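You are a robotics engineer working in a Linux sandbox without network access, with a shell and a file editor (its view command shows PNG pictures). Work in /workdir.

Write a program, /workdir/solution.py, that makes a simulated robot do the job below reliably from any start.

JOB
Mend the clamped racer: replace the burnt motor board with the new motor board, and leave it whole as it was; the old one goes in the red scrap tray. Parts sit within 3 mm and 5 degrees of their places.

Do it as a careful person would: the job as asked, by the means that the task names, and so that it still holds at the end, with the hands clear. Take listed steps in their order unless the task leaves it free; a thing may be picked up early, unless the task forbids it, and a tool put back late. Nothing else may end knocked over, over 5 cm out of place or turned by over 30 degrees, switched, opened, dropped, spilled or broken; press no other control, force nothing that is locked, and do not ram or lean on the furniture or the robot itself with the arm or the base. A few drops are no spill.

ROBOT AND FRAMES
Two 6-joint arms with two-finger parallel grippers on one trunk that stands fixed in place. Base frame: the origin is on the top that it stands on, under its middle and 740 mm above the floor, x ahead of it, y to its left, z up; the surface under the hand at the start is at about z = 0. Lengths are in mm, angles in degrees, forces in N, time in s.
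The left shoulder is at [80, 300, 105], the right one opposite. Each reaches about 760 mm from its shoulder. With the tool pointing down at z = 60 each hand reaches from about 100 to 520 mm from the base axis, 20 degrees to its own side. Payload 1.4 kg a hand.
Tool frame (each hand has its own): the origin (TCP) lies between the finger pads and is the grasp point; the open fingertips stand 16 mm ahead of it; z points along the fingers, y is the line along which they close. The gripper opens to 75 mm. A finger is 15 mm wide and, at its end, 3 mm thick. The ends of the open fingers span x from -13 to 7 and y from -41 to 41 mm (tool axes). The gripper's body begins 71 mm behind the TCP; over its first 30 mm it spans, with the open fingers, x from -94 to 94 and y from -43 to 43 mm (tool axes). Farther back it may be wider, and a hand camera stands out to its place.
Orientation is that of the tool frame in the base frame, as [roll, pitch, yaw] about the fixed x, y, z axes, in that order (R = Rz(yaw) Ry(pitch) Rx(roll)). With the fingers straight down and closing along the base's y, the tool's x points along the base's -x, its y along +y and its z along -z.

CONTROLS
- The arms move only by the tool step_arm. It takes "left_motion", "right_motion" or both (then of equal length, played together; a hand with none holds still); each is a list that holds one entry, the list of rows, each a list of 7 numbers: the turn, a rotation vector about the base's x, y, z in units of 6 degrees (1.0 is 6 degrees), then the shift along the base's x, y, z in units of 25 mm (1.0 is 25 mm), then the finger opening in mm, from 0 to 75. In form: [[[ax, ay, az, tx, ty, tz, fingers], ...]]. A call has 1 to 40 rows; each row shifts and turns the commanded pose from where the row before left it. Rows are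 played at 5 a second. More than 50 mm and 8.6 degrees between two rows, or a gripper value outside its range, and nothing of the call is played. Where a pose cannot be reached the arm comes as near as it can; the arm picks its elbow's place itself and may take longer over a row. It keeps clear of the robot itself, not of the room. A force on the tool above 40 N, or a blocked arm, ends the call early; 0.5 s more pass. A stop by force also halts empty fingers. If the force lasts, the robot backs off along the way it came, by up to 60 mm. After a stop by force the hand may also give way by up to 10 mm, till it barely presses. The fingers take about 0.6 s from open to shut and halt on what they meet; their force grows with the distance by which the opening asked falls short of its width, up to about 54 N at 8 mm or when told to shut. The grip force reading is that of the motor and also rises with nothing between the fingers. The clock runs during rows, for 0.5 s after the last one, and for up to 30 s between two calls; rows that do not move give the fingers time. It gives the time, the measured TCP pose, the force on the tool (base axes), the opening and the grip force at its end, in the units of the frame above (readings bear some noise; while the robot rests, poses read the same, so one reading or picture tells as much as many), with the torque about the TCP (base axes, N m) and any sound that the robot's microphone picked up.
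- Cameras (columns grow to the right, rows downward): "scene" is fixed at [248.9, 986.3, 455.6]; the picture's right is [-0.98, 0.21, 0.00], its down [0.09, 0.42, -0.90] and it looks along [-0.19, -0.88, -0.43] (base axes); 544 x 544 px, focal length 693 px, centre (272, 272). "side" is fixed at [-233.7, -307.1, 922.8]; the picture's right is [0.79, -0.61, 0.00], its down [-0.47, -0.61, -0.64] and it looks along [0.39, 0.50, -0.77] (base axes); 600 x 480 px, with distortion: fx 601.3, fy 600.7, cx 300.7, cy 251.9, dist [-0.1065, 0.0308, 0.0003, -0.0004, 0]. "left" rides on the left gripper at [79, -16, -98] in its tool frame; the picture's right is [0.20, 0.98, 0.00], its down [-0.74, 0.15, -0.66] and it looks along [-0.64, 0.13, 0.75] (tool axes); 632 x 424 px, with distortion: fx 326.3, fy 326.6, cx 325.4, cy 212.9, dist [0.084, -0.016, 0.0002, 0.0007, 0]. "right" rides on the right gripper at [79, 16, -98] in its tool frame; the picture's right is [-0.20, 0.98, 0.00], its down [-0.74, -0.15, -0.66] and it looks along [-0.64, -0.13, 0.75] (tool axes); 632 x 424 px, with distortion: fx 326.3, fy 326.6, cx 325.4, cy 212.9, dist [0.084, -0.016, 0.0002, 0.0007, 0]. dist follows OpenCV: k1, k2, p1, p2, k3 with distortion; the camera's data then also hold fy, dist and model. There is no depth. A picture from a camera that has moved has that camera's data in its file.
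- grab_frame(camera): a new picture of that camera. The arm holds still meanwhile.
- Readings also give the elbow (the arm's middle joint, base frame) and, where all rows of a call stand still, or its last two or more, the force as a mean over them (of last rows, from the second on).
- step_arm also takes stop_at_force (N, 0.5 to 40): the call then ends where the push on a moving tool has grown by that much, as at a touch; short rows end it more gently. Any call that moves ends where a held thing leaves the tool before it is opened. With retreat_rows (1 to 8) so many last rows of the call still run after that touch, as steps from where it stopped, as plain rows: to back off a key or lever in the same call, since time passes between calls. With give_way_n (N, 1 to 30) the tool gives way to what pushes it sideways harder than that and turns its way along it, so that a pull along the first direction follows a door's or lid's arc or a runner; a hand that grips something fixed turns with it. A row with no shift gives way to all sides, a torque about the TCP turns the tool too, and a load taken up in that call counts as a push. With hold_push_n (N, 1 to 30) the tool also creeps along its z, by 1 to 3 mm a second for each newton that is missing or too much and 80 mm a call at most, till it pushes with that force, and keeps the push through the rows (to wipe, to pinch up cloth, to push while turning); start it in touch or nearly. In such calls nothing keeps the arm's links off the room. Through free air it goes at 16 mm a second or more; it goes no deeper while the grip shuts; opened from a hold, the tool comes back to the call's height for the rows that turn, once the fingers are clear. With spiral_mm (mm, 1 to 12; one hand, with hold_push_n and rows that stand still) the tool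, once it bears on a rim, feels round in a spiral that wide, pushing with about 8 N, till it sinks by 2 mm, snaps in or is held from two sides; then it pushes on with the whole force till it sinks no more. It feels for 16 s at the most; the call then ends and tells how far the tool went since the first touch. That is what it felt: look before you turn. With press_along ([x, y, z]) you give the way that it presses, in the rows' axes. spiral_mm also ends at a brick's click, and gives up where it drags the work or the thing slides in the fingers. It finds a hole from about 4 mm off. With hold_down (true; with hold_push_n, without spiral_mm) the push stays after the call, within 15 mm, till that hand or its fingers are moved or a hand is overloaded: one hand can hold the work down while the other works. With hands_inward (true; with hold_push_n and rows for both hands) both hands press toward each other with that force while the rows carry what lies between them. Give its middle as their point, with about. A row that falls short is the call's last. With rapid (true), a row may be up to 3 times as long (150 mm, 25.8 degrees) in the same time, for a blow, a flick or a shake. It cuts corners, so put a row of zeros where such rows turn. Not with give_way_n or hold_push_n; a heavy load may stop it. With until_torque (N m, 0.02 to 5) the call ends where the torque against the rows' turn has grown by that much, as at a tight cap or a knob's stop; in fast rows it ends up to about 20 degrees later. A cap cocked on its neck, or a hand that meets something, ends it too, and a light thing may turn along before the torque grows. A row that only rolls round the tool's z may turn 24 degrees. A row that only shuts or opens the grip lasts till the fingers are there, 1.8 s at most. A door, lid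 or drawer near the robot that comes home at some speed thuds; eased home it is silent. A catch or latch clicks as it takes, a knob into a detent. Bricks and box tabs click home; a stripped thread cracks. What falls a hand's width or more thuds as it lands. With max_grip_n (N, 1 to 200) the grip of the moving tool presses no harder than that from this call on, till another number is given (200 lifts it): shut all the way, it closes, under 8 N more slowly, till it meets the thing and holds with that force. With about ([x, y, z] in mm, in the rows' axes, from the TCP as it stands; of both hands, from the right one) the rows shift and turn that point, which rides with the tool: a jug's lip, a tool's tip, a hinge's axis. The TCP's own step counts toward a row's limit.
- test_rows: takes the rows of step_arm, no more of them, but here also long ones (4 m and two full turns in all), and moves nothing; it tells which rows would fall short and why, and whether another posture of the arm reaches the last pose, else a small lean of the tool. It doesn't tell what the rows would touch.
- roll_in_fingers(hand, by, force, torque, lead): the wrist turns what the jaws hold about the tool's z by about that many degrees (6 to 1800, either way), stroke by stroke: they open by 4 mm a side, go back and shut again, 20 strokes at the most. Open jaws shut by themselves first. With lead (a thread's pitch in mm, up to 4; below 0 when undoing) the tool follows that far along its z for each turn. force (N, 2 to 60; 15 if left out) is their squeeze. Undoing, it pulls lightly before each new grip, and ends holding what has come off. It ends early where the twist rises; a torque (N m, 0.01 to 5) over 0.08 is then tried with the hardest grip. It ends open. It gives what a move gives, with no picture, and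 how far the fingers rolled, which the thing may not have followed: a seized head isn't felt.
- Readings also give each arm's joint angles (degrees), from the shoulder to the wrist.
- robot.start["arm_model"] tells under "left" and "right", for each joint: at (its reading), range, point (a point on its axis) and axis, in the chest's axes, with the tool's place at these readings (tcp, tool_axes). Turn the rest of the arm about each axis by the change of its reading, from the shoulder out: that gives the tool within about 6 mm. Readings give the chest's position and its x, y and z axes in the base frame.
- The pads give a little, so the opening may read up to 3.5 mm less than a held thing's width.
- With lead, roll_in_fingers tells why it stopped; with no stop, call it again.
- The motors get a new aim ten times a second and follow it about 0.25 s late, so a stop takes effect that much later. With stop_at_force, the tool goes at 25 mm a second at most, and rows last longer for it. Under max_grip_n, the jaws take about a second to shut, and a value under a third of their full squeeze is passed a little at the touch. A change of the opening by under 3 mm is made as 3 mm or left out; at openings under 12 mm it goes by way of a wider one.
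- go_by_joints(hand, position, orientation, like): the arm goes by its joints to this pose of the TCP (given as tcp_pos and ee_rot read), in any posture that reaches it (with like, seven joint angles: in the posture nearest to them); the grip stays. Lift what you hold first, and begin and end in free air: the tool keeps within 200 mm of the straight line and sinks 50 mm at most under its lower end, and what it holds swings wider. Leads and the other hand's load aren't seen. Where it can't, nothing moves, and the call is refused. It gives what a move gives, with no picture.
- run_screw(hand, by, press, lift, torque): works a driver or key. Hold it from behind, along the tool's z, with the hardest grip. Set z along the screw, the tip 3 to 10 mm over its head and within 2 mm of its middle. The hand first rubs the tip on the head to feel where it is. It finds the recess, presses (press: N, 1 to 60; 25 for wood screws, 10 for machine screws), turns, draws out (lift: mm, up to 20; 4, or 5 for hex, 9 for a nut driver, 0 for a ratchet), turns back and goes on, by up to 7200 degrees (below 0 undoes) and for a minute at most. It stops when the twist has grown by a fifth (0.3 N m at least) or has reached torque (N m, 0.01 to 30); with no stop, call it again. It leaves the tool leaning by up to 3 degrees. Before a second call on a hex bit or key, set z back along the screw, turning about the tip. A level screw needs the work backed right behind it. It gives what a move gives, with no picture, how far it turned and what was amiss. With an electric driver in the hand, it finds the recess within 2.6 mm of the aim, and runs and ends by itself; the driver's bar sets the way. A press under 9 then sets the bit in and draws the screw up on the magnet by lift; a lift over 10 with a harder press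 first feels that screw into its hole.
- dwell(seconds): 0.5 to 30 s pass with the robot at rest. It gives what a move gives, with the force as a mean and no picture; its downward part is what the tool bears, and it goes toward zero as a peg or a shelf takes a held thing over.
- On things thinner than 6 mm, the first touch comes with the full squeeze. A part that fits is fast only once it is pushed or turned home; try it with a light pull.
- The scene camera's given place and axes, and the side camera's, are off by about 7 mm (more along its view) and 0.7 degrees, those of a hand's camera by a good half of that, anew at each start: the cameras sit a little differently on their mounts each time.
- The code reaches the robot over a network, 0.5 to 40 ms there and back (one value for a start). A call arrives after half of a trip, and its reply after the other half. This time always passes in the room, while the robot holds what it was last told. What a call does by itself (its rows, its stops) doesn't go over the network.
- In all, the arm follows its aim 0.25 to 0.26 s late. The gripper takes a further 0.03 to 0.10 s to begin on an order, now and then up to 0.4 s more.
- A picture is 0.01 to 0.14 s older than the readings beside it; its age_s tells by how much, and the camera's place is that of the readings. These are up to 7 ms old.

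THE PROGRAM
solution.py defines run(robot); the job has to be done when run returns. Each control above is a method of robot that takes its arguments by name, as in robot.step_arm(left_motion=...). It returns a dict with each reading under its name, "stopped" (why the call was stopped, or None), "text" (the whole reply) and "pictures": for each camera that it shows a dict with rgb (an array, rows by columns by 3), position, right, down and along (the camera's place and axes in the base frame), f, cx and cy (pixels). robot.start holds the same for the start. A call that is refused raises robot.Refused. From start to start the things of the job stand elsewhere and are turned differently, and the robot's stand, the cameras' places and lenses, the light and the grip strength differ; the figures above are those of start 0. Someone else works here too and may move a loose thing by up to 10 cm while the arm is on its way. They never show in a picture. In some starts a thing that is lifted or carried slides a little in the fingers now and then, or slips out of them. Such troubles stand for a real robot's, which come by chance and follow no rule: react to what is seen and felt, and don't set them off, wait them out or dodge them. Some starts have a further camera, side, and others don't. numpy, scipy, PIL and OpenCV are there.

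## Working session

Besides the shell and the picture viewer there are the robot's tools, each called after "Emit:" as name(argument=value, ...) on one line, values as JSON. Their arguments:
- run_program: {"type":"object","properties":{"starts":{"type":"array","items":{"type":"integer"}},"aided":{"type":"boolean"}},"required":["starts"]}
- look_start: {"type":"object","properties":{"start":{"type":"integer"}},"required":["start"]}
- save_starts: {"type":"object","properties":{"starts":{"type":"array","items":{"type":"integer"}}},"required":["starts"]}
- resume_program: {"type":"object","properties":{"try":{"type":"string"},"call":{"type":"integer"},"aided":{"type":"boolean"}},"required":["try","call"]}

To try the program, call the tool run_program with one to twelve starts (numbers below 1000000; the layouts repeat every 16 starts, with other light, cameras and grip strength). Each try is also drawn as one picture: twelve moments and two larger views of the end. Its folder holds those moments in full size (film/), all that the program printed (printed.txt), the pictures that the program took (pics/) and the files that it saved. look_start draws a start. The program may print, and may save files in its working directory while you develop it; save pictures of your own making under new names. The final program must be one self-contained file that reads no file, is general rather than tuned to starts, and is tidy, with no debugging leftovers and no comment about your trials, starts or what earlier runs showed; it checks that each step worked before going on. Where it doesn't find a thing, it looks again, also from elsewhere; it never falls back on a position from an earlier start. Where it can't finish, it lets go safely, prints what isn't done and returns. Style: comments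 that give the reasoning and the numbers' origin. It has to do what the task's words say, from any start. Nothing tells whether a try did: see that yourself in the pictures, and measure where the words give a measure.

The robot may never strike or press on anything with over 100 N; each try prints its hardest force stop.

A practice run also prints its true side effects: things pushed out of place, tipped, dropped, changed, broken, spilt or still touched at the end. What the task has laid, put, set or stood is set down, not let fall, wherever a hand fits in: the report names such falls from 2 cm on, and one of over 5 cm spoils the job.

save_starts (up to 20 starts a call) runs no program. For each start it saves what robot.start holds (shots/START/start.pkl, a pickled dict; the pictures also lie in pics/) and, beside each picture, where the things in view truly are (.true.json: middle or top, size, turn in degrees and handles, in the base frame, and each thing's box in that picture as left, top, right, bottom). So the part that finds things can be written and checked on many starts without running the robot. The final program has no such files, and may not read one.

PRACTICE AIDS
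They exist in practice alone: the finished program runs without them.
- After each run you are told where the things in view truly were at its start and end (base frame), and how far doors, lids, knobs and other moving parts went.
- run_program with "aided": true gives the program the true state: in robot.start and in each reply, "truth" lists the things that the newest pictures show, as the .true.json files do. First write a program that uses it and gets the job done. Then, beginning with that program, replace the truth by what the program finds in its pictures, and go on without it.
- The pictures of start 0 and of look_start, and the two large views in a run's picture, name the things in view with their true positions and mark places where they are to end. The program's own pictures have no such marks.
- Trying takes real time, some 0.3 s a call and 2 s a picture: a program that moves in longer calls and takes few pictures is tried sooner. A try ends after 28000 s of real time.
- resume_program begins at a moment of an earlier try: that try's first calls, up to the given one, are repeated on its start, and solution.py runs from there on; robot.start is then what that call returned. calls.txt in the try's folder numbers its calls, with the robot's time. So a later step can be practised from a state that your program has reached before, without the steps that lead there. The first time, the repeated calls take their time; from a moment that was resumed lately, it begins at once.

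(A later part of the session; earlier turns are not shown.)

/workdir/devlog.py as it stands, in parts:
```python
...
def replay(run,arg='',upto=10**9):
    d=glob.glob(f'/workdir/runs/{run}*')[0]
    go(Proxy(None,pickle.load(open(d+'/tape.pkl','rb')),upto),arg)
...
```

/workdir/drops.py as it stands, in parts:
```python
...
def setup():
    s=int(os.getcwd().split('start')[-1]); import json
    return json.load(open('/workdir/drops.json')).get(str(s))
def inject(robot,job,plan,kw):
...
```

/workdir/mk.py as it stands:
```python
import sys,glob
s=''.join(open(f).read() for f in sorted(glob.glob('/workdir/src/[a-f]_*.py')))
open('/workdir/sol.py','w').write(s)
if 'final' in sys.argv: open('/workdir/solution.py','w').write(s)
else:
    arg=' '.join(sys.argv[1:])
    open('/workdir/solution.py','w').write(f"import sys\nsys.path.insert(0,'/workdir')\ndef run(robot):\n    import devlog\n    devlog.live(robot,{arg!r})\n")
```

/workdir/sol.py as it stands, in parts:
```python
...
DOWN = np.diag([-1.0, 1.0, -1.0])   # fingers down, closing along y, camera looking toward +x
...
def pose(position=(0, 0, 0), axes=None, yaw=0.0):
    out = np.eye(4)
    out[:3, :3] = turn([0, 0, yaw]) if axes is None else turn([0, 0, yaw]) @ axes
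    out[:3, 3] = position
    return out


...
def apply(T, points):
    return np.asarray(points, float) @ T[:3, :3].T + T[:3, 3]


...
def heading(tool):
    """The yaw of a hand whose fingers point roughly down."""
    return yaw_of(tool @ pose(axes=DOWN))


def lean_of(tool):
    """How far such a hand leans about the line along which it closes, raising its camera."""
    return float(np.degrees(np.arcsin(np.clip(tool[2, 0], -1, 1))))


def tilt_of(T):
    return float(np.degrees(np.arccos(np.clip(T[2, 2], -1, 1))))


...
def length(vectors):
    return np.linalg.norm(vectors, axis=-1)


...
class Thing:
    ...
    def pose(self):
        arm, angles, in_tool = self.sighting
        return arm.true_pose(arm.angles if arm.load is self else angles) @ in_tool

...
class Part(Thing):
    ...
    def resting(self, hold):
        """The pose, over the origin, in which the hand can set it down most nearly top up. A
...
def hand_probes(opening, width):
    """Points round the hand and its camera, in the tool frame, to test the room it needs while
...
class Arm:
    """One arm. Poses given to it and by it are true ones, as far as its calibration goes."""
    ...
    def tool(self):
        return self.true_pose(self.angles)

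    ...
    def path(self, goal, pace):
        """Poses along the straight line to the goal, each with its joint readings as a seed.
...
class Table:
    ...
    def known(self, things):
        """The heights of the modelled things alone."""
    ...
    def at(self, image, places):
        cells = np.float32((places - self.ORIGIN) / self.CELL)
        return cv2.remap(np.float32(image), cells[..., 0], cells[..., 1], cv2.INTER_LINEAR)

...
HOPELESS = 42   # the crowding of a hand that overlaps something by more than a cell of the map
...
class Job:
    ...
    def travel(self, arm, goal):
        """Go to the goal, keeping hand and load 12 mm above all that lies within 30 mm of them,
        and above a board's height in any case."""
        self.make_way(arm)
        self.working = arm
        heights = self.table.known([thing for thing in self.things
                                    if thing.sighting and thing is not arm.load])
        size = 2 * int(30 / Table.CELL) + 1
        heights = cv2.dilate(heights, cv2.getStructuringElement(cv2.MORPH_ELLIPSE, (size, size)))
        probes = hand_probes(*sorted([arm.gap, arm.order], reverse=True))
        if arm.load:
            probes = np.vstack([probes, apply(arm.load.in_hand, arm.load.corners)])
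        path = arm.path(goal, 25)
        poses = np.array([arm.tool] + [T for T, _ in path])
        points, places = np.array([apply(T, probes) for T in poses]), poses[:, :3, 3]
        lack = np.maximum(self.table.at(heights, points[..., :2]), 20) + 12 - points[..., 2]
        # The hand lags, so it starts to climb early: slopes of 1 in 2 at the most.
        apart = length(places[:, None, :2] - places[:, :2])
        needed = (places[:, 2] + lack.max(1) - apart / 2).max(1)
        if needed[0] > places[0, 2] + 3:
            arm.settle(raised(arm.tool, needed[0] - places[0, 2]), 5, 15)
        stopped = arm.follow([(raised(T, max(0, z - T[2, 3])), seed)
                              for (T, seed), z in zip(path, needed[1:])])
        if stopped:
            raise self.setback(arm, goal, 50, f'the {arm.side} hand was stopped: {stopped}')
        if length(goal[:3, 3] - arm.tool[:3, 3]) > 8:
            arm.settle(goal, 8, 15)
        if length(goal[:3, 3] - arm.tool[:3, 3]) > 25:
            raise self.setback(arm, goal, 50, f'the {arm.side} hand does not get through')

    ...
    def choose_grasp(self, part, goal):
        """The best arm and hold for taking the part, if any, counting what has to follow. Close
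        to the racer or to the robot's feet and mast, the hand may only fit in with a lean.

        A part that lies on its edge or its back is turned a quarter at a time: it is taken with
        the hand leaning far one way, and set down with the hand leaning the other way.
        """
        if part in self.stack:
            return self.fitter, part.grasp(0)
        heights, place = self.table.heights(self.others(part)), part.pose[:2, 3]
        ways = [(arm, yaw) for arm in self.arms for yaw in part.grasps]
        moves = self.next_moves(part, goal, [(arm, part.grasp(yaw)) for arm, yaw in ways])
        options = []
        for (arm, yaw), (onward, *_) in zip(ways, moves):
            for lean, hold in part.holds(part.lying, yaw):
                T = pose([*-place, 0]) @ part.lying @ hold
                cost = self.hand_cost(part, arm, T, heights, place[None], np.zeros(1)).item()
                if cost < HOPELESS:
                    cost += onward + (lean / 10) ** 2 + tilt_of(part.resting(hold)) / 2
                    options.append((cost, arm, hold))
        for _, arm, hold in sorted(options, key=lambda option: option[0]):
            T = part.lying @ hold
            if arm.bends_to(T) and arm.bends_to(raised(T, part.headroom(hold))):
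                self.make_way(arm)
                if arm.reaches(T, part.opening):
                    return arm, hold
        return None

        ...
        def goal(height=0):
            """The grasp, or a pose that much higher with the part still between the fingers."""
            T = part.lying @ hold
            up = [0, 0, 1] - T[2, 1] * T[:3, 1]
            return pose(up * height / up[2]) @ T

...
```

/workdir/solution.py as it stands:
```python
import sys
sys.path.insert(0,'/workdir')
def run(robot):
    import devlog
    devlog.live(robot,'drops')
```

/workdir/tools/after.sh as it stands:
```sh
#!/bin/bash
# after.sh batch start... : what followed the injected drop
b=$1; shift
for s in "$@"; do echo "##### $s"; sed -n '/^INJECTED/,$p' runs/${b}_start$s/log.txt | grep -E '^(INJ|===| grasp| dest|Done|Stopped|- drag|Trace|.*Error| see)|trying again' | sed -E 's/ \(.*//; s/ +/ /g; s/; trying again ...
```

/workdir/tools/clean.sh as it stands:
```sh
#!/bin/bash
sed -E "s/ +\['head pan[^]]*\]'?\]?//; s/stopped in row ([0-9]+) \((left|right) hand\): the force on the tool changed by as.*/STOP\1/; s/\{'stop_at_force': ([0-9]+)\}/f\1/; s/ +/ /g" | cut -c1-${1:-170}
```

Emit:
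run_program(starts=[165,176,177,178,179,180,181,182,191,184])

```text
start 165: the program ran to its end; ended at 347 s after 217 calls; force stops 0; side effects: none; picture: runs/036_start165/film.png
truly, at the start (base frame, mm): new motor board middle [126.0, -192.0, 5.0], turned -30.0 degrees; drone canopy middle [247.0, 60.0, 58.0], turned -90.0 degrees; red scrap tray top [250.0, 350.0, 4.0], turned -90.0 degrees; scrap tray middle [250.0, 350.0, 13.0], turned -90.0 degrees; leaflet middle [505.0, 179.0, 133.0], turned -86.0 degrees; glue gun middle [615.0, -460.0, 18.0], turned -86.0 degrees; duct tape middle [615.0, 580.0, 24.0], turned -94.0 degrees
truly, at the end (base frame, mm): new motor board middle [255.0, 60.0, 49.0], turned -90.0 degrees; drone canopy middle [247.0, 60.0, 58.0], turned -90.0 degrees; burnt motor board middle [247.0, 361.0, 9.0], turned -90.0 degrees; red scrap tray top [250.0, 350.0, 4.0], turned -90.0 degrees; scrap tray middle [250.0, 350.0, 13.0], turned -90.0 degrees; leaflet middle [505.0, 179.0, 133.0], turned -86.0 degrees; glue gun middle [615.0, -460.0, 18.0], turned -86.0 degrees
the canopy left the fingers; trying again
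Done: the new motor board is in the racer, the burnt one in the tray.

start 176: the program ran to its end; ended at 645 s after 379 calls; force stops 0; side effects: none; picture: runs/036_start176/film.png
truly, at the start (base frame, mm): new motor board middle [151.0, 14.0, 5.0], turned -95.0 degrees; drone canopy middle [197.0, 160.0, 58.0], turned -90.0 degrees; red scrap tray top [200.0, 450.0, 4.0], turned -90.0 degrees; leaflet middle [404.0, 237.0, 133.0], turned -92.0 degrees; glue gun middle [565.0, -360.0, 18.0], turned -86.0 degrees; scrap tray middle [200.0, 450.0, 13.0], turned -90.0 degrees
truly, at the end (base frame, mm): new motor board middle [205.0, 160.0, 49.0], turned -90.0 degrees; drone canopy middle [197.0, 160.0, 58.0], turned -90.0 degrees; burnt motor board middle [198.0, 452.0, 9.0], turned -90.0 degrees; red scrap tray top [200.0, 451.0, 4.0], turned -90.0 degrees; scrap tray middle [200.0, 451.0, 13.0], turned -90.0 degrees; leaflet middle [404.0, 237.0, 133.0], turned -92.0 degrees; glue gun middle [565.0, -360.0, 18.0], turned -86.0 degrees
trying again
the canopy lies otherwise than planned for; trying again
the canopy lies otherwise than planned for; trying again
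the new motor board is not where it was; trying again
Done: the new motor board is in the racer, the burnt one in the tray.

start 177: the program ran to its end; ended at 416 s after 242 calls; force stops 0; side effects: none; picture: runs/036_start177/film.png
truly, at the start (base frame, mm): new motor board middle [197.0, -140.0, 5.0], turned 102.0 degrees; drone canopy middle [197.0, 60.0, 58.0], turned -90.0 degrees; red scrap tray top [200.0, 350.0, 4.0], turned -90.0 degrees; scrap tray middle [200.0, 350.0, 13.0], turned -90.0 degrees; glue gun middle [565.0, -460.0, 18.0], turned -86.0 degrees; leaflet middle [495.0, 112.0, 133.0], turned -81.0 degrees; duct tape middle [565.0, 580.0, 24.0], turned -94.0 degrees
truly, at the end (base frame, mm): new motor board middle [205.0, 61.0, 49.0], turned -90.0 degrees; drone canopy middle [197.0, 60.0, 58.0], turned -90.0 degrees; burnt motor board middle [189.0, 361.0, 9.0], turned -120.0 degrees; red scrap tray top [200.0, 350.0, 4.0], turned -90.0 degrees; scrap tray middle [200.0, 350.0, 13.0], turned -90.0 degrees; leaflet middle [486.0, -36.0, 133.0], turned -78.0 degrees; glue gun middle [565.0, -460.0, 18.0], turned -86.0 degrees; duct tape middle [565.0, 580.0, 24.0], turned -94.0 degrees
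the flight controller left the fingers; trying again
Done: the new motor board is in the racer, the burnt one in the tray.

start 178: the program ran to its end; ended at 293 s after 188 calls; force stops 0; side effects: none; picture: runs/036_start178/film.png
truly, at the start (base frame, mm): new motor board middle [101.0, -67.0, 5.0], turned -115.0 degrees; drone canopy middle [197.0, 160.0, 58.0], turned -90.0 degrees; red scrap tray top [200.0, 450.0, 4.0], turned -90.0 degrees; leaflet middle [541.0, 255.0, 133.0], turned -99.0 degrees; glue gun middle [565.0, -360.0, 18.0], turned -86.0 degrees; scrap tray middle [200.0, 450.0, 13.0], turned -90.0 degrees; duct tape middle [565.0, 680.0, 24.0], turned -94.0 degrees
truly, at the end (base frame, mm): new motor board middle [205.0, 160.0, 49.0], turned -90.0 degrees; drone canopy middle [197.0, 160.0, 58.0], turned -90.0 degrees; burnt motor board middle [195.0, 451.0, 9.0], turned -90.0 degrees; red scrap tray top [200.0, 450.0, 4.0], turned -90.0 degrees; scrap tray middle [200.0, 450.0, 13.0], turned -90.0 degrees; leaflet middle [541.0, 255.0, 133.0], turned -99.0 degrees; glue gun middle [565.0, -360.0, 18.0], turned -86.0 degrees
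the flight controller left the fingers; trying again
Done: the new motor board is in the racer, the burnt one in the tray.

start 179: the program ran to its end; ended at 361 s after 210 calls; force stops 0; side effects: none; picture: runs/036_start179/film.png
truly, at the start (base frame, mm): new motor board middle [244.0, -164.0, 5.0], turned 82.0 degrees; drone canopy middle [197.0, 60.0, 58.0], turned -90.0 degrees; red scrap tray top [200.0, 350.0, 4.0], turned -90.0 degrees; leaflet middle [499.0, 157.0, 133.0], turned -109.0 degrees; scrap tray middle [200.0, 350.0, 13.0], turned -90.0 degrees; glue gun middle [565.0, -460.0, 18.0], turned -86.0 degrees; duct tape middle [565.0, 580.0, 24.0], turned -94.0 degrees
truly, at the end (base frame, mm): new motor board middle [205.0, 60.0, 49.0], turned -90.0 degrees; drone canopy middle [197.0, 60.0, 58.0], turned -89.0 degrees; burnt motor board middle [198.0, 367.0, 9.0], turned -91.0 degrees; red scrap tray top [200.0, 350.0, 4.0], turned -90.0 degrees; scrap tray middle [200.0, 350.0, 13.0], turned -90.0 degrees; leaflet middle [499.0, 157.0, 133.0], turned -109.0 degrees; glue gun middle [565.0, -460.0, 18.0], turned -86.0 degrees; duct tape middle [565.0, 580.0, 24.0], turned -94.0 degrees
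the burnt motor board left the fingers; trying again
the burnt motor board is not where it was; trying again
Done: the new motor board is in the racer, the burnt one in the tray.

start 180: the program ran to its end; ended at 333 s after 209 calls; force stops 0; side effects: none; picture: runs/036_start180/film.png
truly, at the start (base frame, mm): new motor board middle [168.0, -59.0, 5.0], turned -96.0 degrees; drone canopy middle [197.0, 60.0, 58.0], turned -90.0 degrees; red scrap tray top [200.0, 350.0, 4.0], turned -90.0 degrees; leaflet middle [496.0, 31.0, 133.0], turned -86.0 degrees; scrap tray middle [200.0, 350.0, 13.0], turned -90.0 degrees; glue gun middle [565.0, -460.0, 18.0], turned -86.0 degrees; duct tape middle [565.0, 580.0, 24.0], turned -94.0 degrees
truly, at the end (base frame, mm): new motor board middle [205.0, 60.0, 49.0], turned -90.0 degrees; drone canopy middle [197.0, 60.0, 58.0], turned -90.0 degrees; burnt motor board middle [194.0, 362.0, 9.0], turned -106.0 degrees; red scrap tray top [200.0, 350.0, 4.0], turned -90.0 degrees; scrap tray middle [200.0, 350.0, 13.0], turned -90.0 degrees; glue gun middle [565.0, -460.0, 18.0], turned -86.0 degrees; leaflet middle [496.0, 31.0, 133.0], turned -86.0 degrees
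the new motor board left the fingers; trying again
the flight controller left the fingers; trying again
Done: the new motor board is in the racer, the burnt one in the tray.

start 181: the program ran to its end; ended at 892 s after 608 calls; force stops 0; side effects: none; picture: runs/036_start181/film.png
truly, at the start (base frame, mm): new motor board middle [126.0, -192.0, 5.0], turned -30.0 degrees; drone canopy middle [247.0, 60.0, 58.0], turned -90.0 degrees; red scrap tray top [250.0, 350.0, 4.0], turned -90.0 degrees; scrap tray middle [250.0, 350.0, 13.0], turned -90.0 degrees; leaflet middle [505.0, 179.0, 133.0], turned -86.0 degrees; glue gun middle [615.0, -460.0, 18.0], turned -86.0 degrees; duct tape middle [615.0, 580.0, 24.0], turned -94.0 degrees
truly, at the end (base frame, mm): new motor board middle [189.0, 520.0, 21.0], turned 90.0 degrees; flight controller middle [104.0, 112.0, 5.0], turned -150.0 degrees; drone canopy middle [242.0, 225.0, 18.0], turned -120.0 degrees; burnt motor board middle [248.0, 352.0, 9.0], turned -90.0 degrees; red scrap tray top [250.0, 350.0, 4.0], turned -90.0 degrees; scrap tray middle [250.0, 350.0, 13.0], turned -90.0 degrees; leaflet middle [505.0, 179.0, 133.0], turned -86.0 degrees
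an planned for; trying again
the new motor board lies otherwise than planned for; trying again
Stopped: the new motor board could not be brought on the racer.
Not done: new motor board on the racer; flight controller on the racer; canopy on the racer

start 182: the program ran to its end; ended at 940 s after 662 calls; force stops 0; side effects: none; picture: runs/036_start182/film.png
truly, at the start (base frame, mm): new motor board middle [67.0, -147.0, 5.0], turned 74.0 degrees; drone canopy middle [197.0, 60.0, 58.0], turned -90.0 degrees; red scrap tray top [200.0, 350.0, 4.0], turned -90.0 degrees; scrap tray middle [200.0, 350.0, 13.0], turned -90.0 degrees; glue gun middle [565.0, -460.0, 18.0], turned -86.0 degrees; leaflet middle [450.0, -11.0, 133.0], turned -92.0 degrees; duct tape middle [565.0, 580.0, 24.0], turned -94.0 degrees
truly, at the end (base frame, mm): new motor board middle [205.0, 60.0, 49.0], turned -90.0 degrees; flight controller middle [316.0, 344.0, 20.0], turned -107.0 degrees; drone canopy middle [196.0, 195.0, 18.0], turned -120.0 degrees; burnt motor board middle [195.0, 361.0, 9.0], turned -105.0 degrees; red scrap tray top [200.0, 350.0, 4.0], turned -90.0 degrees; scrap tray middle [200.0, 350.0, 13.0], turned -90.0 degrees; leaflet middle [450.0, -11.0, 133.0], turned -92.0 degrees; glue gun middle [565.0, -460.0, 18.0], turned -86.0 degrees; duct tape middle [565.0, 580.0, 24.0], turned -94.0 degrees
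the flight controller left the fingers; trying again
the flight controller lies otherwise than planned for; trying again
Stopped: the flight controller could not be brought on the racer.
Not done: flight controller on the racer; canopy on the racer

start 191: the program ran to its end; ended at 384 s after 242 calls; force stops 0; side effects: none; picture: runs/036_start191/film.png
truly, at the start (base frame, mm): new motor board middle [133.0, -158.0, 5.0], turned 69.0 degrees; drone canopy middle [247.0, -140.0, 58.0], turned -90.0 degrees; red scrap tray top [250.0, 150.0, 4.0], turned -90.0 degrees; leaflet middle [504.0, -156.0, 133.0], turned -86.0 degrees; scrap tray middle [250.0, 150.0, 13.0], turned -90.0 degrees; duct tape middle [615.0, 380.0, 24.0], turned -94.0 degrees; glue gun middle [615.0, -660.0, 18.0], turned -86.0 degrees
truly, at the end (base frame, mm): new motor board middle [255.0, -140.0, 49.0], turned -90.0 degrees; flight controller middle [254.0, -140.0, 59.0], turned -90.0 degrees; drone canopy middle [247.0, -140.0, 58.0], turned -90.0 degrees; burnt motor board middle [249.0, 157.0, 9.0], turned 2.0 degrees; red scrap tray top [250.0, 150.0, 4.0], turned -90.0 degrees; scrap tray middle [250.0, 150.0, 13.0], turned -90.0 degrees; leaflet middle [504.0, -156.0, 133.0], turned -86.0 degrees; duct tape middle [615.0, 380.0, 24.0], turned -94.0 degrees
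s where the new motor board was to go; trying again
the place for the new motor board is out of reach; trying again
something lies where the new motor board was to go; trying again
Done: the new motor board is in the racer, the burnt one in the tray.

start 184: the program ran to its end; ended at 348 s after 222 calls; force stops 0; side effects: none; picture: runs/036_start184/film.png
truly, at the start (base frame, mm): new motor board middle [242.0, -216.0, 5.0], turned 87.0 degrees; drone canopy middle [247.0, 60.0, 58.0], turned -90.0 degrees; red scrap tray top [250.0, 350.0, 4.0], turned -90.0 degrees; scrap tray middle [250.0, 350.0, 13.0], turned -90.0 degrees; leaflet middle [580.0, 153.0, 133.0], turned -98.0 degrees; glue gun middle [615.0, -460.0, 18.0], turned -86.0 degrees; duct tape middle [615.0, 580.0, 24.0], turned -94.0 degrees
truly, at the end (base frame, mm): new motor board middle [255.0, 61.0, 49.0], turned -90.0 degrees; drone canopy middle [247.0, 60.0, 58.0], turned -89.0 degrees; burnt motor board middle [246.0, 350.0, 9.0], turned -90.0 degrees; red scrap tray top [250.0, 350.0, 4.0], turned -90.0 degrees; scrap tray middle [250.0, 350.0, 13.0], turned -90.0 degrees; leaflet middle [580.0, 153.0, 133.0], turned -98.0 degrees; glue gun middle [615.0, -460.0, 18.0], turned -86.0 degrees
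the flight controller left the fingers; trying again
Done: the new motor board is in the racer, the burnt one in the tray.
```

```bash
cd /workdir; grep -n 'leant' runs/036*/log.txt | cut -c1-40,150-260 | head; N=22 tools/after.sh 036 177 | cut -c1-900; N=50 tools/after.sh 036 181 182 191 | cut -c1-1900
```

```text
##### 177
INJECTED . [5, 'S', 45] height 79|the . left the fingers!| see#58 . [215 136 9. ] yaw -35 tilt 179|- drag .| see#68 . [235 170 7. ] yaw 53 tilt 173| grasp left -90 lean 24 wl -25 wrist -2 rest 180| see#72 . [239. 169 8] yaw 54 tilt 178| see#74 . [237. 170 9] yaw 54 tilt 179| dest on the table [156. 508. 10.] yaw -165 tilt 180| see#85 . [156 509 10] yaw -164 tilt 178| grasp left 0 lean 40 wl -39 wrist -50 rest 90| see#88 . [153 510 9] yaw -164 tilt 178| see#90 . [154. 510. 9] yaw -164 tilt 178| dest on the table [177. 508. 20.] yaw -0 tilt 90| see#102 . [172 507 22] yaw 0 tilt 85| grasp left 0 lean 42 wl -43 wrist -61 rest 4| see#105 . [173 508 18] yaw -54 tilt 89| see#107 . [173 507 18] yaw -27 tilt 89| dest on the table [172 508 1] yaw 15 tilt 4| see#119 . [169 506 2] yaw 14 tilt 0|
##### 181
INJECTED . [3, 'S', 90] height 82|the . left the fingers!| see#116 . [257. -33 10] yaw 55 tilt 179| grasp right 180 lean 40 wl -39 wrist 2 rest 90| see#121 . [270 -29 12] yaw -125 tilt 176|the . lies otherwise than planned for!| grasp left 180 lean -8 wl 11 wrist -68 rest 180| see#127 . [255 -33 10] yaw -34 tilt 178|the . lies otherwise than planned for!| grasp left -90 lean 8 wl -7 wrist -65 rest 180| see#132 . [256 -34 10] yaw -34 tilt 178| see#135 . [256 -34. 10] yaw -34 tilt 178| dest on the table [204. -84. 10.] yaw 15 tilt 180| see#150 . [203 -85 12] yaw 15 tilt 178| grasp left 0 lean -40 wl 40 wrist -95 rest 94| see#155 . [203. -85 14] yaw 14 tilt 178|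 see#158 . [202. -84 13] yaw 14 tilt 179| dest on the table [167. 524. 21] yaw 180 tilt 94| see#172 . [170. 524 23] yaw 161 tilt 91| grasp left 0 lean -90 wl 1 wrist -64 rest 90| see#175 . [169 524 23] yaw 167 tilt 92| see#178 . [169 524 23] yaw 170 tilt 92| dest on the table [167. 524. 21.] yaw -0 tilt 90| see#190 . [166. 521 24] yaw 173 tilt 92| grasp left 0 lean -90 wl 3 wrist -64 rest 90| see#193 . [166 521 24] yaw 173 tilt 92| see#196 . [166 521 23] yaw 169 tilt 92| dest on the table [167. 524. 21.] yaw -0 tilt 90| see#208 . [167 523 23] yaw 173 tilt 92| grasp left 0 lean -90 wl 3 wrist -64 rest 90| see#211 . [168 523 24. ] yaw 172 tilt 92| see#214 . [168 522 22] yaw 170 tilt 92| dest on the table [167. 524. 21.] yaw -0 tilt 90| see#226 . [167 523 24] yaw 167 tilt 92| grasp left 0 lean -90 wl 3 wrist -65 rest 90| see#229 . [167 523 24] yaw 168 tilt 93| see#232 . [167 524 23] yaw 171 tilt 92| dest on the table [167. 524. 21.] yaw -0 tilt 90| see#244 . [165 522 24] yaw 170 tilt 92| grasp left 0 lean -90 wl 3 wrist -64 rest 90| see#247 . [166 523 24] yaw 170 tilt 92| see#250 . [165 523 23] yaw 173 tilt 92| dest on the table [167. 524. 21.] yaw -0 tilt 90| see#262 . [168 523 23] yaw 172 tilt 92| grasp left 0 lean
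##### 182
INJECTED . [2, 'S', 70] height 82|the . left the fingers!| see#174 . [216 129 8] yaw 8 tilt 176| grasp left -90 lean 32 wl -35 wrist -34 rest 180| NO x2| dest on the table [316. 284. 10.] yaw 60 tilt 180| see#194 . [319 282 9] yaw 59 tilt 178| grasp left 180 lean -40 wl 39 wrist 64 rest 94| see#197 . [312 279 8. ] yaw -30 tilt 179|the . lies otherwise than planned for!| grasp left 90 lean -40 wl 40 wrist 64 rest 94| see#201 . [312 278 8] yaw -31 tilt 178| see#203 . [312 278 7] yaw -31 tilt 178| dest on the table [330 343 20] yaw -15 tilt 94| see#216 . [330 344 19] yaw -15 tilt 89| grasp left 90 lean -90 wl -1 wrist 66 rest 90| see#219 . [327 344 17] yaw -14 tilt 89| see#222 . [327 343 16] yaw -14 tilt 89| dest on the table [314 343 20. ] yaw -15 tilt 90| see#234 . [313 343 17] yaw -16 tilt 89| grasp left 90 lean -90 wl -1 wrist 64 rest 90| see#237 . [313 343 17] yaw -16 tilt 89| see#240 . [314 342 16] yaw -16 tilt 89| dest on the table [314 343 20. ] yaw -15 tilt 90| see#251 . [315. 343 17] yaw -14 tilt 89| grasp left 90 lean -90 wl -1 wrist 65 rest 90| see#254 . [315 343 17] yaw -14 tilt 89| see#257 . [316 343 16] yaw -14 tilt 89| dest on the table [314 343 20. ] yaw -15 tilt 90| see#268 . [311 342 17] yaw -15 tilt 89| grasp left 90 lean -90 wl -1 wrist 65 rest 90| see#271 . [312. 342 16] yaw -15 tilt 89| see#274 . [313. 341 17. ] yaw -15 tilt 89| dest on the table [314 343 20. ] yaw -15 tilt 90| see#285 . [311 343 17] yaw -13 tilt 89| grasp left 90 lean -90 wl -1 wrist 67 rest 90| see#288 . [311 342 17] yaw -13 tilt 89| see#291 . [312 342. 17] yaw -13 tilt 89| dest on the table [314 343 20. ] yaw -15 tilt 90| see#302 . [314. 342 17] yaw -14 tilt 89| grasp left 90 lean -90 wl -1 wrist 66 rest 90| see#305 . [314 342 17] yaw -15 tilt 89| see#308 . [314 342 16] yaw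 -15 tilt 89| dest on the table [314 343 20. ] yaw -15 tilt 90| see#319 . [313 345 17] yaw -14 tilt 89| gra
##### 191
INJECTED . [5, 'S', 55] height 79|the . left the fingers!| see#57 . [ 215 -235 0] yaw -57 tilt 0|
```

View /workdir/runs/036_start177/film.png

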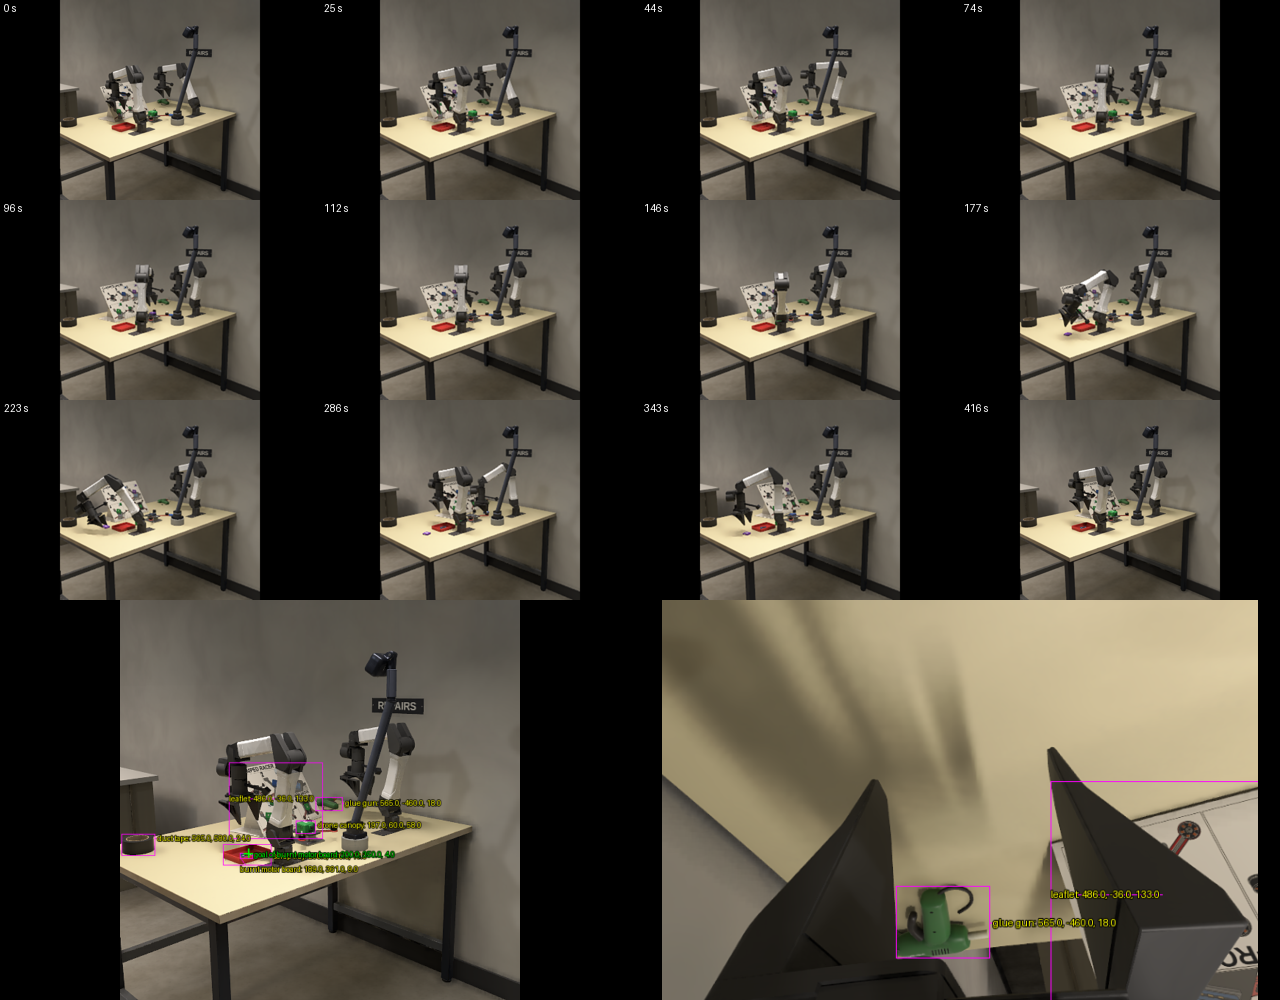

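```bash
cd /workdir; ls runs/036_start177 runs/033_start128; python - <<'EOF' | tail -14
import devlog,sol,io,contextlib,sys,numpy as np,cv2
from sol import *
out=sys.stdout
orig=Arm.follow
def fol(arm,path,**k):
    job=devlog.JOB[0]
    if job.scenery is not None:
        pr=hand_probes(arm.gap,arm.gap); P=np.array([apply(T,pr) for T,_ in path])
        h=job.scenery*(job.scenery>80)*(job.table.places[...,0]>250)
        lack=job.table.at(h,P[...,:2])-P[...,2]; lack[job.table.at(h,P[...,:2])<1]=-999
        i,j=np.unravel_index(lack.argmax(),lack.shape)
        if P[...,0].max()>400: print(devlog.PX[0].n+1,'lack',round(lack.max()),'at',P[i,j].round(),'probe',pr[j],'maxx',P[...,0].max().round(),'from',arm.tool[:3,3].round(),round(lean_of(arm.tool)),'to',path[-1][0][:3,3].round(),round(lean_of(path[-1][0])),file=out)
    return orig(arm,path,**k)
Arm.follow=fol
with contextlib.redirect_stdout(io.StringIO()): devlog.replay('036_start177','',125)
EOF
grep -B12 -m1 'something lies' runs/036_start191/log.txt | tools/clean.sh 130;  grep -B12 -m1 'something lies' runs/034_start105/log.txt | grep -E 'dest|lower|held' | cut -c1-120
```

```text
runs/033_start128:
calls.txt
film
film.png
log.txt
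printed.txt
solution.py
tape.pkl

runs/036_start177:
calls.txt
film
film.png
log.txt
pics
printed.txt
solution.py
tape.pkl
96 lack -74 at [435. 565. 216.] probe [ -87.   43. -280.] maxx 452.0 from [137. 506.  64.] -39 to [185. 508.  72.] 48
97 lack -149 at [395. 542. 251.] probe [  -1.   43. -280.] maxx 452.0 from [187. 510.  74.] 45 to [185. 508.  64.] 48
98 lack -94 at [400. 551. 206.] probe [  -1.   43. -280.] maxx 455.0 from [183. 507.  64.] 49 to [185. 508.  27.] 50
99 lack -94 at [400. 551. 206.] probe [  -1.   43. -280.] maxx 456.0 from [182. 507.  41.] 52 to [185. 508.  27.] 50
101 lack -123 at [398. 542. 230.] probe [  -1.   43. -280.] maxx 454.0 from [182. 508.  40.] 51 to [182. 508. 102.] 43
104 lack -152 at [414. 552. 277.] probe [ -87.   43. -280.] maxx 428.0 from [183. 507. 100.] 43 to [158. 507. 108.] -43
113 lack -108 at [412. 617. 235.] probe [ -87.   43. -280.] maxx 435.0 from [157. 509.  77.] -48 to [191. 513.  68.] 38
114 lack -85 at [412. 617. 212.] probe [ -87.   43. -280.] maxx 435.0 from [189. 514.  70.] 36 to [191. 513.  45.] 38
115 lack -48 at [412. 617. 175.] probe [ -87.   43. -280.] maxx 436.0 from [189. 513.  46.] 39 to [191. 513.   8.] 38
116 lack -48 at [412. 617. 175.] probe [ -87.   43. -280.] maxx 436.0 from [190. 513.  22.] 39 to [191. 513.   8.] 38
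118 lack -72 at [412. 615. 198.] probe [ -87.   43. -280.] maxx 434.0 from [191. 512.  19.] 38 to [191. 512.  74.] 36
120 lack 14 at [413. 296. 100.] probe [-90. -58. -49.] maxx 483.0 from [190. 510.  71.] 35 to [196.  59. 123.] 0
 #117 t206.2 l n5 d[ 0.1 -0.7 69.7] p[ 147.3 -136.1 79.1] F[-0.2 -1.9 0.3] gap 40.7/59.7 
 #118 t206.9 l n1 d[ 0.8 -2.2 11.4] p[ 146.8 -137.7 85.6] F[-0.1 1.8 -3. ] gap 40.7/60.0 
 #119 t207.7 l n1 d[ 1.3 -0.6 4.9] p[ 148.4 -138.5 92.1] F[ 0.3 -3.9 -0.2] gap 40.7/60.1 
 #120 t210.8 l n13 d[ 6.9 182.4 -10. ] p[155.5 41.9 90.6] F[ 0.8 -2.5 0.9] gap 40.7/60.3 
 #121 t212.2 l n4 d[ -0.4 2.5 -52. ] p[155.3 44. 42.7] F[-0.2 0.5 -0.2] gap 40.7/60.1 
 #122 t214.2 l n11 d[ -0.4 0.9 -40.4] f5 p[157.8 38.7 27.5] F[-0.9 0. -0.6] gap 40.7/60.3 STOP7
 #123 t215.5 l n7 d[ -2.9 6.2 -25.2] f5 p[157.6 38.5 27.5] F[ 0.2 1.5 -0.4] gap 40.7/60.1 STOP4
 lower -> 14.3
 held#124 [ 1.9 -0. 21.1] [ 37.4 -0. 176.1] NO [158. 5.6 14. ] yaw 104.9 tilt 1.9 (0.39/57 0.40/62 0.42/52 0.32/58 0.49/73 0.58/72
 #125 t217.4 l n7 d[ -1.9 6.2 -24.7] f5 p[157.1 40.7 28.2] F[0.5 1.9 0. ] gap 40.7/60.3 STOP3
 #126 t218.8 l n7 d[ -2.2 4.2 -25.9] f5 p[158.8 36. 27.4] F[-1.1 -0.4 0.2] gap 40.7/60.0 STOP4
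 lower -> 14.0
something lies where the new motor board was to go; trying again
 lower -> 32.4
 held#95 [-1.6 -0.  19.4] [-13.6  -0.9 179.3]  [334.6 364.7  33.5] yaw 104.9 tilt 0.9 (0.93/212)
 lower -> 33.6
```

```bash
cd /workdir; python - <<'EOF'
from tools.ed import *
sub(F,"""        self.working = arm
        heights = self.table.known([thing""","""        self.working = arm
        # A hand that leans far sweeps wide enough to meet the leaflet, so it travels upright.
        if length(goal[:2, 3] - arm.tool[:2, 3]) > 80:
            for T in (arm.tool, goal):
                if abs(lean_of(T)) > 25:
                    self.travel(arm, pose([*T[:2, 3], max(T[2, 3], 110)], DOWN, heading(T)))
        heights = self.table.known([thing""")
sub(F,"""                if cost < HOPELESS:
                    cost += onward + (lean / 10) ** 2 + tilt_of(part.resting(hold)) / 2
                    options.append((cost, arm, hold))
""","""                tilt = tilt_of(part.resting(hold))
                if cost < HOPELESS and not (on_edge and tilt > 45):
                    options.append((cost + onward + (lean / 10) ** 2 + tilt / 2, arm, hold))
""")
sub(F,"""        options = []
        for (arm, yaw), (onward""","""        options, on_edge = [], 60 < tilt_of(part.pose) < 120   # then only righting it helps
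        for (arm, yaw), (onward""")
import json
json.dump({"177":[5,"S",45],"181":[3,"S",90],"182":[2,"S",70],"192":[5,"S",75],"194":[2,"S",50],"195":[3,"S",60],"199":[2,"S",90],"202":[3,"S",70],"207":[2,"S",75],"200":[4,"S",75]},open('drops.json','w'))
EOF
python mk.py drops; awk 'length>100{print FILENAME":"FNR": "$0}' src/*.py | cut -c1-150; rm -rf runs/*/pics
```

```text
(no output)
```

Emit:
run_program(starts=[177,181,182,192,194,195,199,202,207,200])

```text
start 177: the program ran to its end; ended at 621 s after 331 calls; force stops 0; side effects: none; picture: runs/037_start177/film.png
truly, at the start (base frame, mm): new motor board middle [197.0, -140.0, 5.0], turned 102.0 degrees; drone canopy middle [197.0, 60.0, 58.0], turned -90.0 degrees; red scrap tray top [200.0, 350.0, 4.0], turned -90.0 degrees; scrap tray middle [200.0, 350.0, 13.0], turned -90.0 degrees; glue gun middle [565.0, -460.0, 18.0], turned -86.0 degrees; leaflet middle [495.0, 112.0, 133.0], turned -81.0 degrees; duct tape middle [565.0, 580.0, 24.0], turned -94.0 degrees
truly, at the end (base frame, mm): new motor board middle [205.0, 60.0, 49.0], turned -90.0 degrees; drone canopy middle [197.0, 60.0, 58.0], turned -90.0 degrees; burnt motor board middle [188.0, 361.0, 9.0], turned -121.0 degrees; red scrap tray top [200.0, 350.0, 4.0], turned -90.0 degrees; scrap tray middle [200.0, 350.0, 13.0], turned -90.0 degrees; leaflet middle [495.0, 112.0, 133.0], turned -81.0 degrees; glue gun middle [565.0, -460.0, 18.0], turned -86.0 degrees; duct tape middle [565.0, 580.0, 24.0], turned -94.0 degrees
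ies otherwise than planned for; trying again
the flight controller lies otherwise than planned for; trying again
the flight controller lies otherwise than planned for; trying again
Done: the new motor board is in the racer, the burnt one in the tray.

start 181: the program ran to its end; ended at 660 s after 329 calls; force stops 0; side effects: none; picture: runs/037_start181/film.png
truly, at the start (base frame, mm): new motor board middle [126.0, -192.0, 5.0], turned -30.0 degrees; drone canopy middle [247.0, 60.0, 58.0], turned -90.0 degrees; red scrap tray top [250.0, 350.0, 4.0], turned -90.0 degrees; scrap tray middle [250.0, 350.0, 13.0], turned -90.0 degrees; leaflet middle [505.0, 179.0, 133.0], turned -86.0 degrees; glue gun middle [615.0, -460.0, 18.0], turned -86.0 degrees; duct tape middle [615.0, 580.0, 24.0], turned -94.0 degrees
truly, at the end (base frame, mm): new motor board middle [326.0, -1.0, 9.0], turned -17.0 degrees; flight controller middle [123.0, 77.0, 5.0], turned -136.0 degrees; drone canopy middle [243.0, 207.0, 18.0], turned -120.0 degrees; burnt motor board middle [246.0, 351.0, 9.0], turned -90.0 degrees; red scrap tray top [250.0, 350.0, 4.0], turned -90.0 degrees; scrap tray middle [250.0, 350.0, 13.0], turned -90.0 degrees; leaflet middle [505.0, 179.0, 133.0], turned -86.0 degrees; glue gun middle [615.0, -460.0, 18.0], turned -86.0 degrees
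n
the new motor board is not where it was; trying again
the new motor board left the fingers; trying again
Stopped: the new motor board is nowhere to be seen.
Not done: new motor board on the racer; flight controller on the racer; canopy on the racer

start 182: the program ran to its end; ended at 505 s after 307 calls; force stops 0; side effects: none; picture: runs/037_start182/film.png
truly, at the start (base frame, mm): new motor board middle [67.0, -147.0, 5.0], turned 74.0 degrees; drone canopy middle [197.0, 60.0, 58.0], turned -90.0 degrees; red scrap tray top [200.0, 350.0, 4.0], turned -90.0 degrees; scrap tray middle [200.0, 350.0, 13.0], turned -90.0 degrees; glue gun middle [565.0, -460.0, 18.0], turned -86.0 degrees; leaflet middle [450.0, -11.0, 133.0], turned -92.0 degrees; duct tape middle [565.0, 580.0, 24.0], turned -94.0 degrees
truly, at the end (base frame, mm): new motor board middle [205.0, 60.0, 49.0], turned -90.0 degrees; drone canopy middle [197.0, 60.0, 58.0], turned -90.0 degrees; burnt motor board middle [195.0, 360.0, 9.0], turned -106.0 degrees; red scrap tray top [200.0, 350.0, 4.0], turned -90.0 degrees; scrap tray middle [200.0, 350.0, 13.0], turned -90.0 degrees; leaflet middle [450.0, -11.0, 133.0], turned -92.0 degrees; glue gun middle [565.0, -460.0, 18.0], turned -86.0 degrees; duct tape middle [565.0, 580.0, 24.0], turned -94.0 degrees
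gers met something beside the new motor board; trying again
the flight controller left the fingers; trying again
the flight controller lies otherwise than planned for; trying again
Done: the new motor board is in the racer, the burnt one in the tray.

start 192: the program ran to its end; ended at 316 s after 191 calls; force stops 0; side effects: none; picture: runs/037_start192/film.png
truly, at the start (base frame, mm): new motor board middle [151.0, 14.0, 5.0], turned -95.0 degrees; drone canopy middle [197.0, 160.0, 58.0], turned -90.0 degrees; red scrap tray top [200.0, 450.0, 4.0], turned -90.0 degrees; leaflet middle [404.0, 237.0, 133.0], turned -92.0 degrees; glue gun middle [565.0, -360.0, 18.0], turned -86.0 degrees; scrap tray middle [200.0, 450.0, 13.0], turned -90.0 degrees
truly, at the end (base frame, mm): new motor board middle [205.0, 160.0, 49.0], turned -90.0 degrees; drone canopy middle [197.0, 160.0, 58.0], turned -90.0 degrees; burnt motor board middle [197.0, 449.0, 9.0], turned -90.0 degrees; red scrap tray top [200.0, 450.0, 4.0], turned -90.0 degrees; scrap tray middle [200.0, 450.0, 13.0], turned -90.0 degrees; leaflet middle [404.0, 237.0, 133.0], turned -92.0 degrees; glue gun middle [565.0, -360.0, 18.0], turned -86.0 degrees
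the flight controller left the fingers; trying again
Done: the new motor board is in the racer, the burnt one in the tray.

start 194: the program ran to its end; ended at 370 s after 227 calls; force stops 0; side effects: none; picture: runs/037_start194/film.png
truly, at the start (base frame, mm): new motor board middle [101.0, -67.0, 5.0], turned -115.0 degrees; drone canopy middle [197.0, 160.0, 58.0], turned -90.0 degrees; red scrap tray top [200.0, 450.0, 4.0], turned -90.0 degrees; leaflet middle [541.0, 255.0, 133.0], turned -99.0 degrees; glue gun middle [565.0, -360.0, 18.0], turned -86.0 degrees; scrap tray middle [200.0, 450.0, 13.0], turned -90.0 degrees; duct tape middle [565.0, 680.0, 24.0], turned -94.0 degrees
truly, at the end (base frame, mm): new motor board middle [205.0, 160.0, 49.0], turned -90.0 degrees; drone canopy middle [197.0, 160.0, 58.0], turned -90.0 degrees; burnt motor board middle [196.0, 452.0, 9.0], turned -90.0 degrees; red scrap tray top [200.0, 450.0, 4.0], turned -90.0 degrees; scrap tray middle [200.0, 450.0, 13.0], turned -90.0 degrees; leaflet middle [541.0, 255.0, 133.0], turned -99.0 degrees; glue gun middle [565.0, -360.0, 18.0], turned -86.0 degrees
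the new motor board is not where it was; trying again
the flight controller left the fingers; trying again
Done: the new motor board is in the racer, the burnt one in the tray.

start 195: the program ran to its end; ended at 379 s after 222 calls; force stops 0; side effects: none; picture: runs/037_start195/film.png
truly, at the start (base frame, mm): new motor board middle [244.0, -164.0, 5.0], turned 82.0 degrees; drone canopy middle [197.0, 60.0, 58.0], turned -90.0 degrees; red scrap tray top [200.0, 350.0, 4.0], turned -90.0 degrees; leaflet middle [499.0, 157.0, 133.0], turned -109.0 degrees; scrap tray middle [200.0, 350.0, 13.0], turned -90.0 degrees; glue gun middle [565.0, -460.0, 18.0], turned -86.0 degrees; duct tape middle [565.0, 580.0, 24.0], turned -94.0 degrees
truly, at the end (base frame, mm): new motor board middle [205.0, 60.0, 49.0], turned -90.0 degrees; drone canopy middle [197.0, 60.0, 58.0], turned -90.0 degrees; burnt motor board middle [200.0, 363.0, 9.0], turned 1.0 degrees; red scrap tray top [200.0, 350.0, 4.0], turned -90.0 degrees; scrap tray middle [200.0, 350.0, 13.0], turned -90.0 degrees; leaflet middle [499.0, 157.0, 133.0], turned -109.0 degrees; glue gun middle [565.0, -460.0, 18.0], turned -86.0 degrees; duct tape middle [565.0, 580.0, 24.0], turned -94.0 degrees
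the new motor board left the fingers; trying again
Done: the new motor board is in the racer, the burnt one in the tray.

start 199: the program ran to its end; ended at 407 s after 224 calls; force stops 0; side effects: none; picture: runs/037_start199/film.png
truly, at the start (base frame, mm): new motor board middle [161.0, -100.0, 5.0], turned 120.0 degrees; drone canopy middle [247.0, 60.0, 58.0], turned -90.0 degrees; red scrap tray top [250.0, 350.0, 4.0], turned -90.0 degrees; scrap tray middle [250.0, 350.0, 13.0], turned -90.0 degrees; glue gun middle [615.0, -460.0, 18.0], turned -86.0 degrees; leaflet middle [499.0, 65.0, 133.0], turned -76.0 degrees
truly, at the end (base frame, mm): new motor board middle [255.0, 60.0, 49.0], turned -90.0 degrees; drone canopy middle [247.0, 60.0, 58.0], turned -90.0 degrees; burnt motor board middle [245.0, 350.0, 9.0], turned -90.0 degrees; red scrap tray top [250.0, 350.0, 4.0], turned -90.0 degrees; scrap tray middle [250.0, 350.0, 13.0], turned -90.0 degrees; leaflet middle [499.0, 65.0, 133.0], turned -76.0 degrees; glue gun middle [615.0, -460.0, 18.0], turned -86.0 degrees
the flight controller left the fingers; trying again
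Done: the new motor board is in the racer, the burnt one in the tray.

start 202: the program ran to its end; ended at 588 s after 318 calls; force stops 0; side effects: none; picture: runs/037_start202/film.png
truly, at the start (base frame, mm): new motor board middle [140.0, -126.0, 5.0], turned -166.0 degrees; drone canopy middle [247.0, 160.0, 58.0], turned -90.0 degrees; red scrap tray top [250.0, 450.0, 4.0], turned -90.0 degrees; leaflet middle [519.0, 266.0, 133.0], turned -107.0 degrees; scrap tray middle [250.0, 450.0, 13.0], turned -90.0 degrees; glue gun middle [615.0, -360.0, 18.0], turned -86.0 degrees
truly, at the end (base frame, mm): new motor board middle [255.0, 161.0, 49.0], turned -90.0 degrees; drone canopy middle [247.0, 160.0, 58.0], turned -90.0 degrees; burnt motor board middle [246.0, 450.0, 9.0], turned -90.0 degrees; red scrap tray top [250.0, 450.0, 4.0], turned -90.0 degrees; scrap tray middle [250.0, 450.0, 13.0], turned -90.0 degrees; leaflet middle [519.0, 266.0, 133.0], turned -107.0 degrees; glue gun middle [615.0, -360.0, 18.0], turned -86.0 degrees
rd lies otherwise than planned for; trying again
the new motor board lies otherwise than planned for; trying again
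the new motor board lies otherwise than planned for; trying again
Done: the new motor board is in the racer, the burnt one in the tray.

start 207: the program ran to its end; ended at 375 s after 232 calls; force stops 0; side effects: none; picture: runs/037_start207/film.png
truly, at the start (base frame, mm): new motor board middle [133.0, -158.0, 5.0], turned 69.0 degrees; drone canopy middle [247.0, -140.0, 58.0], turned -90.0 degrees; red scrap tray top [250.0, 150.0, 4.0], turned -90.0 degrees; leaflet middle [504.0, -156.0, 133.0], turned -86.0 degrees; scrap tray middle [250.0, 150.0, 13.0], turned -90.0 degrees; duct tape middle [615.0, 380.0, 24.0], turned -94.0 degrees; glue gun middle [615.0, -660.0, 18.0], turned -86.0 degrees
truly, at the end (base frame, mm): new motor board middle [255.0, -140.0, 49.0], turned -90.0 degrees; flight controller middle [255.0, -141.0, 59.0], turned -90.0 degrees; drone canopy middle [247.0, -140.0, 58.0], turned -90.0 degrees; burnt motor board middle [248.0, 154.0, 9.0], turned -88.0 degrees; red scrap tray top [250.0, 150.0, 4.0], turned -90.0 degrees; scrap tray middle [250.0, 150.0, 13.0], turned -90.0 degrees; leaflet middle [504.0, -156.0, 133.0], turned -86.0 degrees; duct tape middle [615.0, 380.0, 24.0], turned -94.0 degrees
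the flight controller left the fingers; trying again
Done: the new motor board is in the racer, the burnt one in the tray.

start 200: the program ran to its end; ended at 403 s after 238 calls; force stops 0; side effects: none; picture: runs/037_start200/film.png
truly, at the start (base frame, mm): new motor board middle [242.0, -216.0, 5.0], turned 87.0 degrees; drone canopy middle [247.0, 60.0, 58.0], turned -90.0 degrees; red scrap tray top [250.0, 350.0, 4.0], turned -90.0 degrees; scrap tray middle [250.0, 350.0, 13.0], turned -90.0 degrees; leaflet middle [580.0, 153.0, 133.0], turned -98.0 degrees; glue gun middle [615.0, -460.0, 18.0], turned -86.0 degrees; duct tape middle [615.0, 580.0, 24.0], turned -94.0 degrees
truly, at the end (base frame, mm): new motor board middle [255.0, 60.0, 49.0], turned -91.0 degrees; drone canopy middle [247.0, 60.0, 58.0], turned -89.0 degrees; burnt motor board middle [247.0, 363.0, 9.0], turned 91.0 degrees; red scrap tray top [250.0, 350.0, 4.0], turned -90.0 degrees; scrap tray middle [250.0, 350.0, 13.0], turned -90.0 degrees; leaflet middle [580.0, 153.0, 133.0], turned -98.0 degrees; glue gun middle [615.0, -460.0, 18.0], turned -86.0 degrees
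the burnt motor board left the fingers; trying again
the place for the burnt motor board is out of reach; trying again
the burnt motor board is not where it was; trying again
Done: the new motor board is in the racer, the burnt one in the tray.
```

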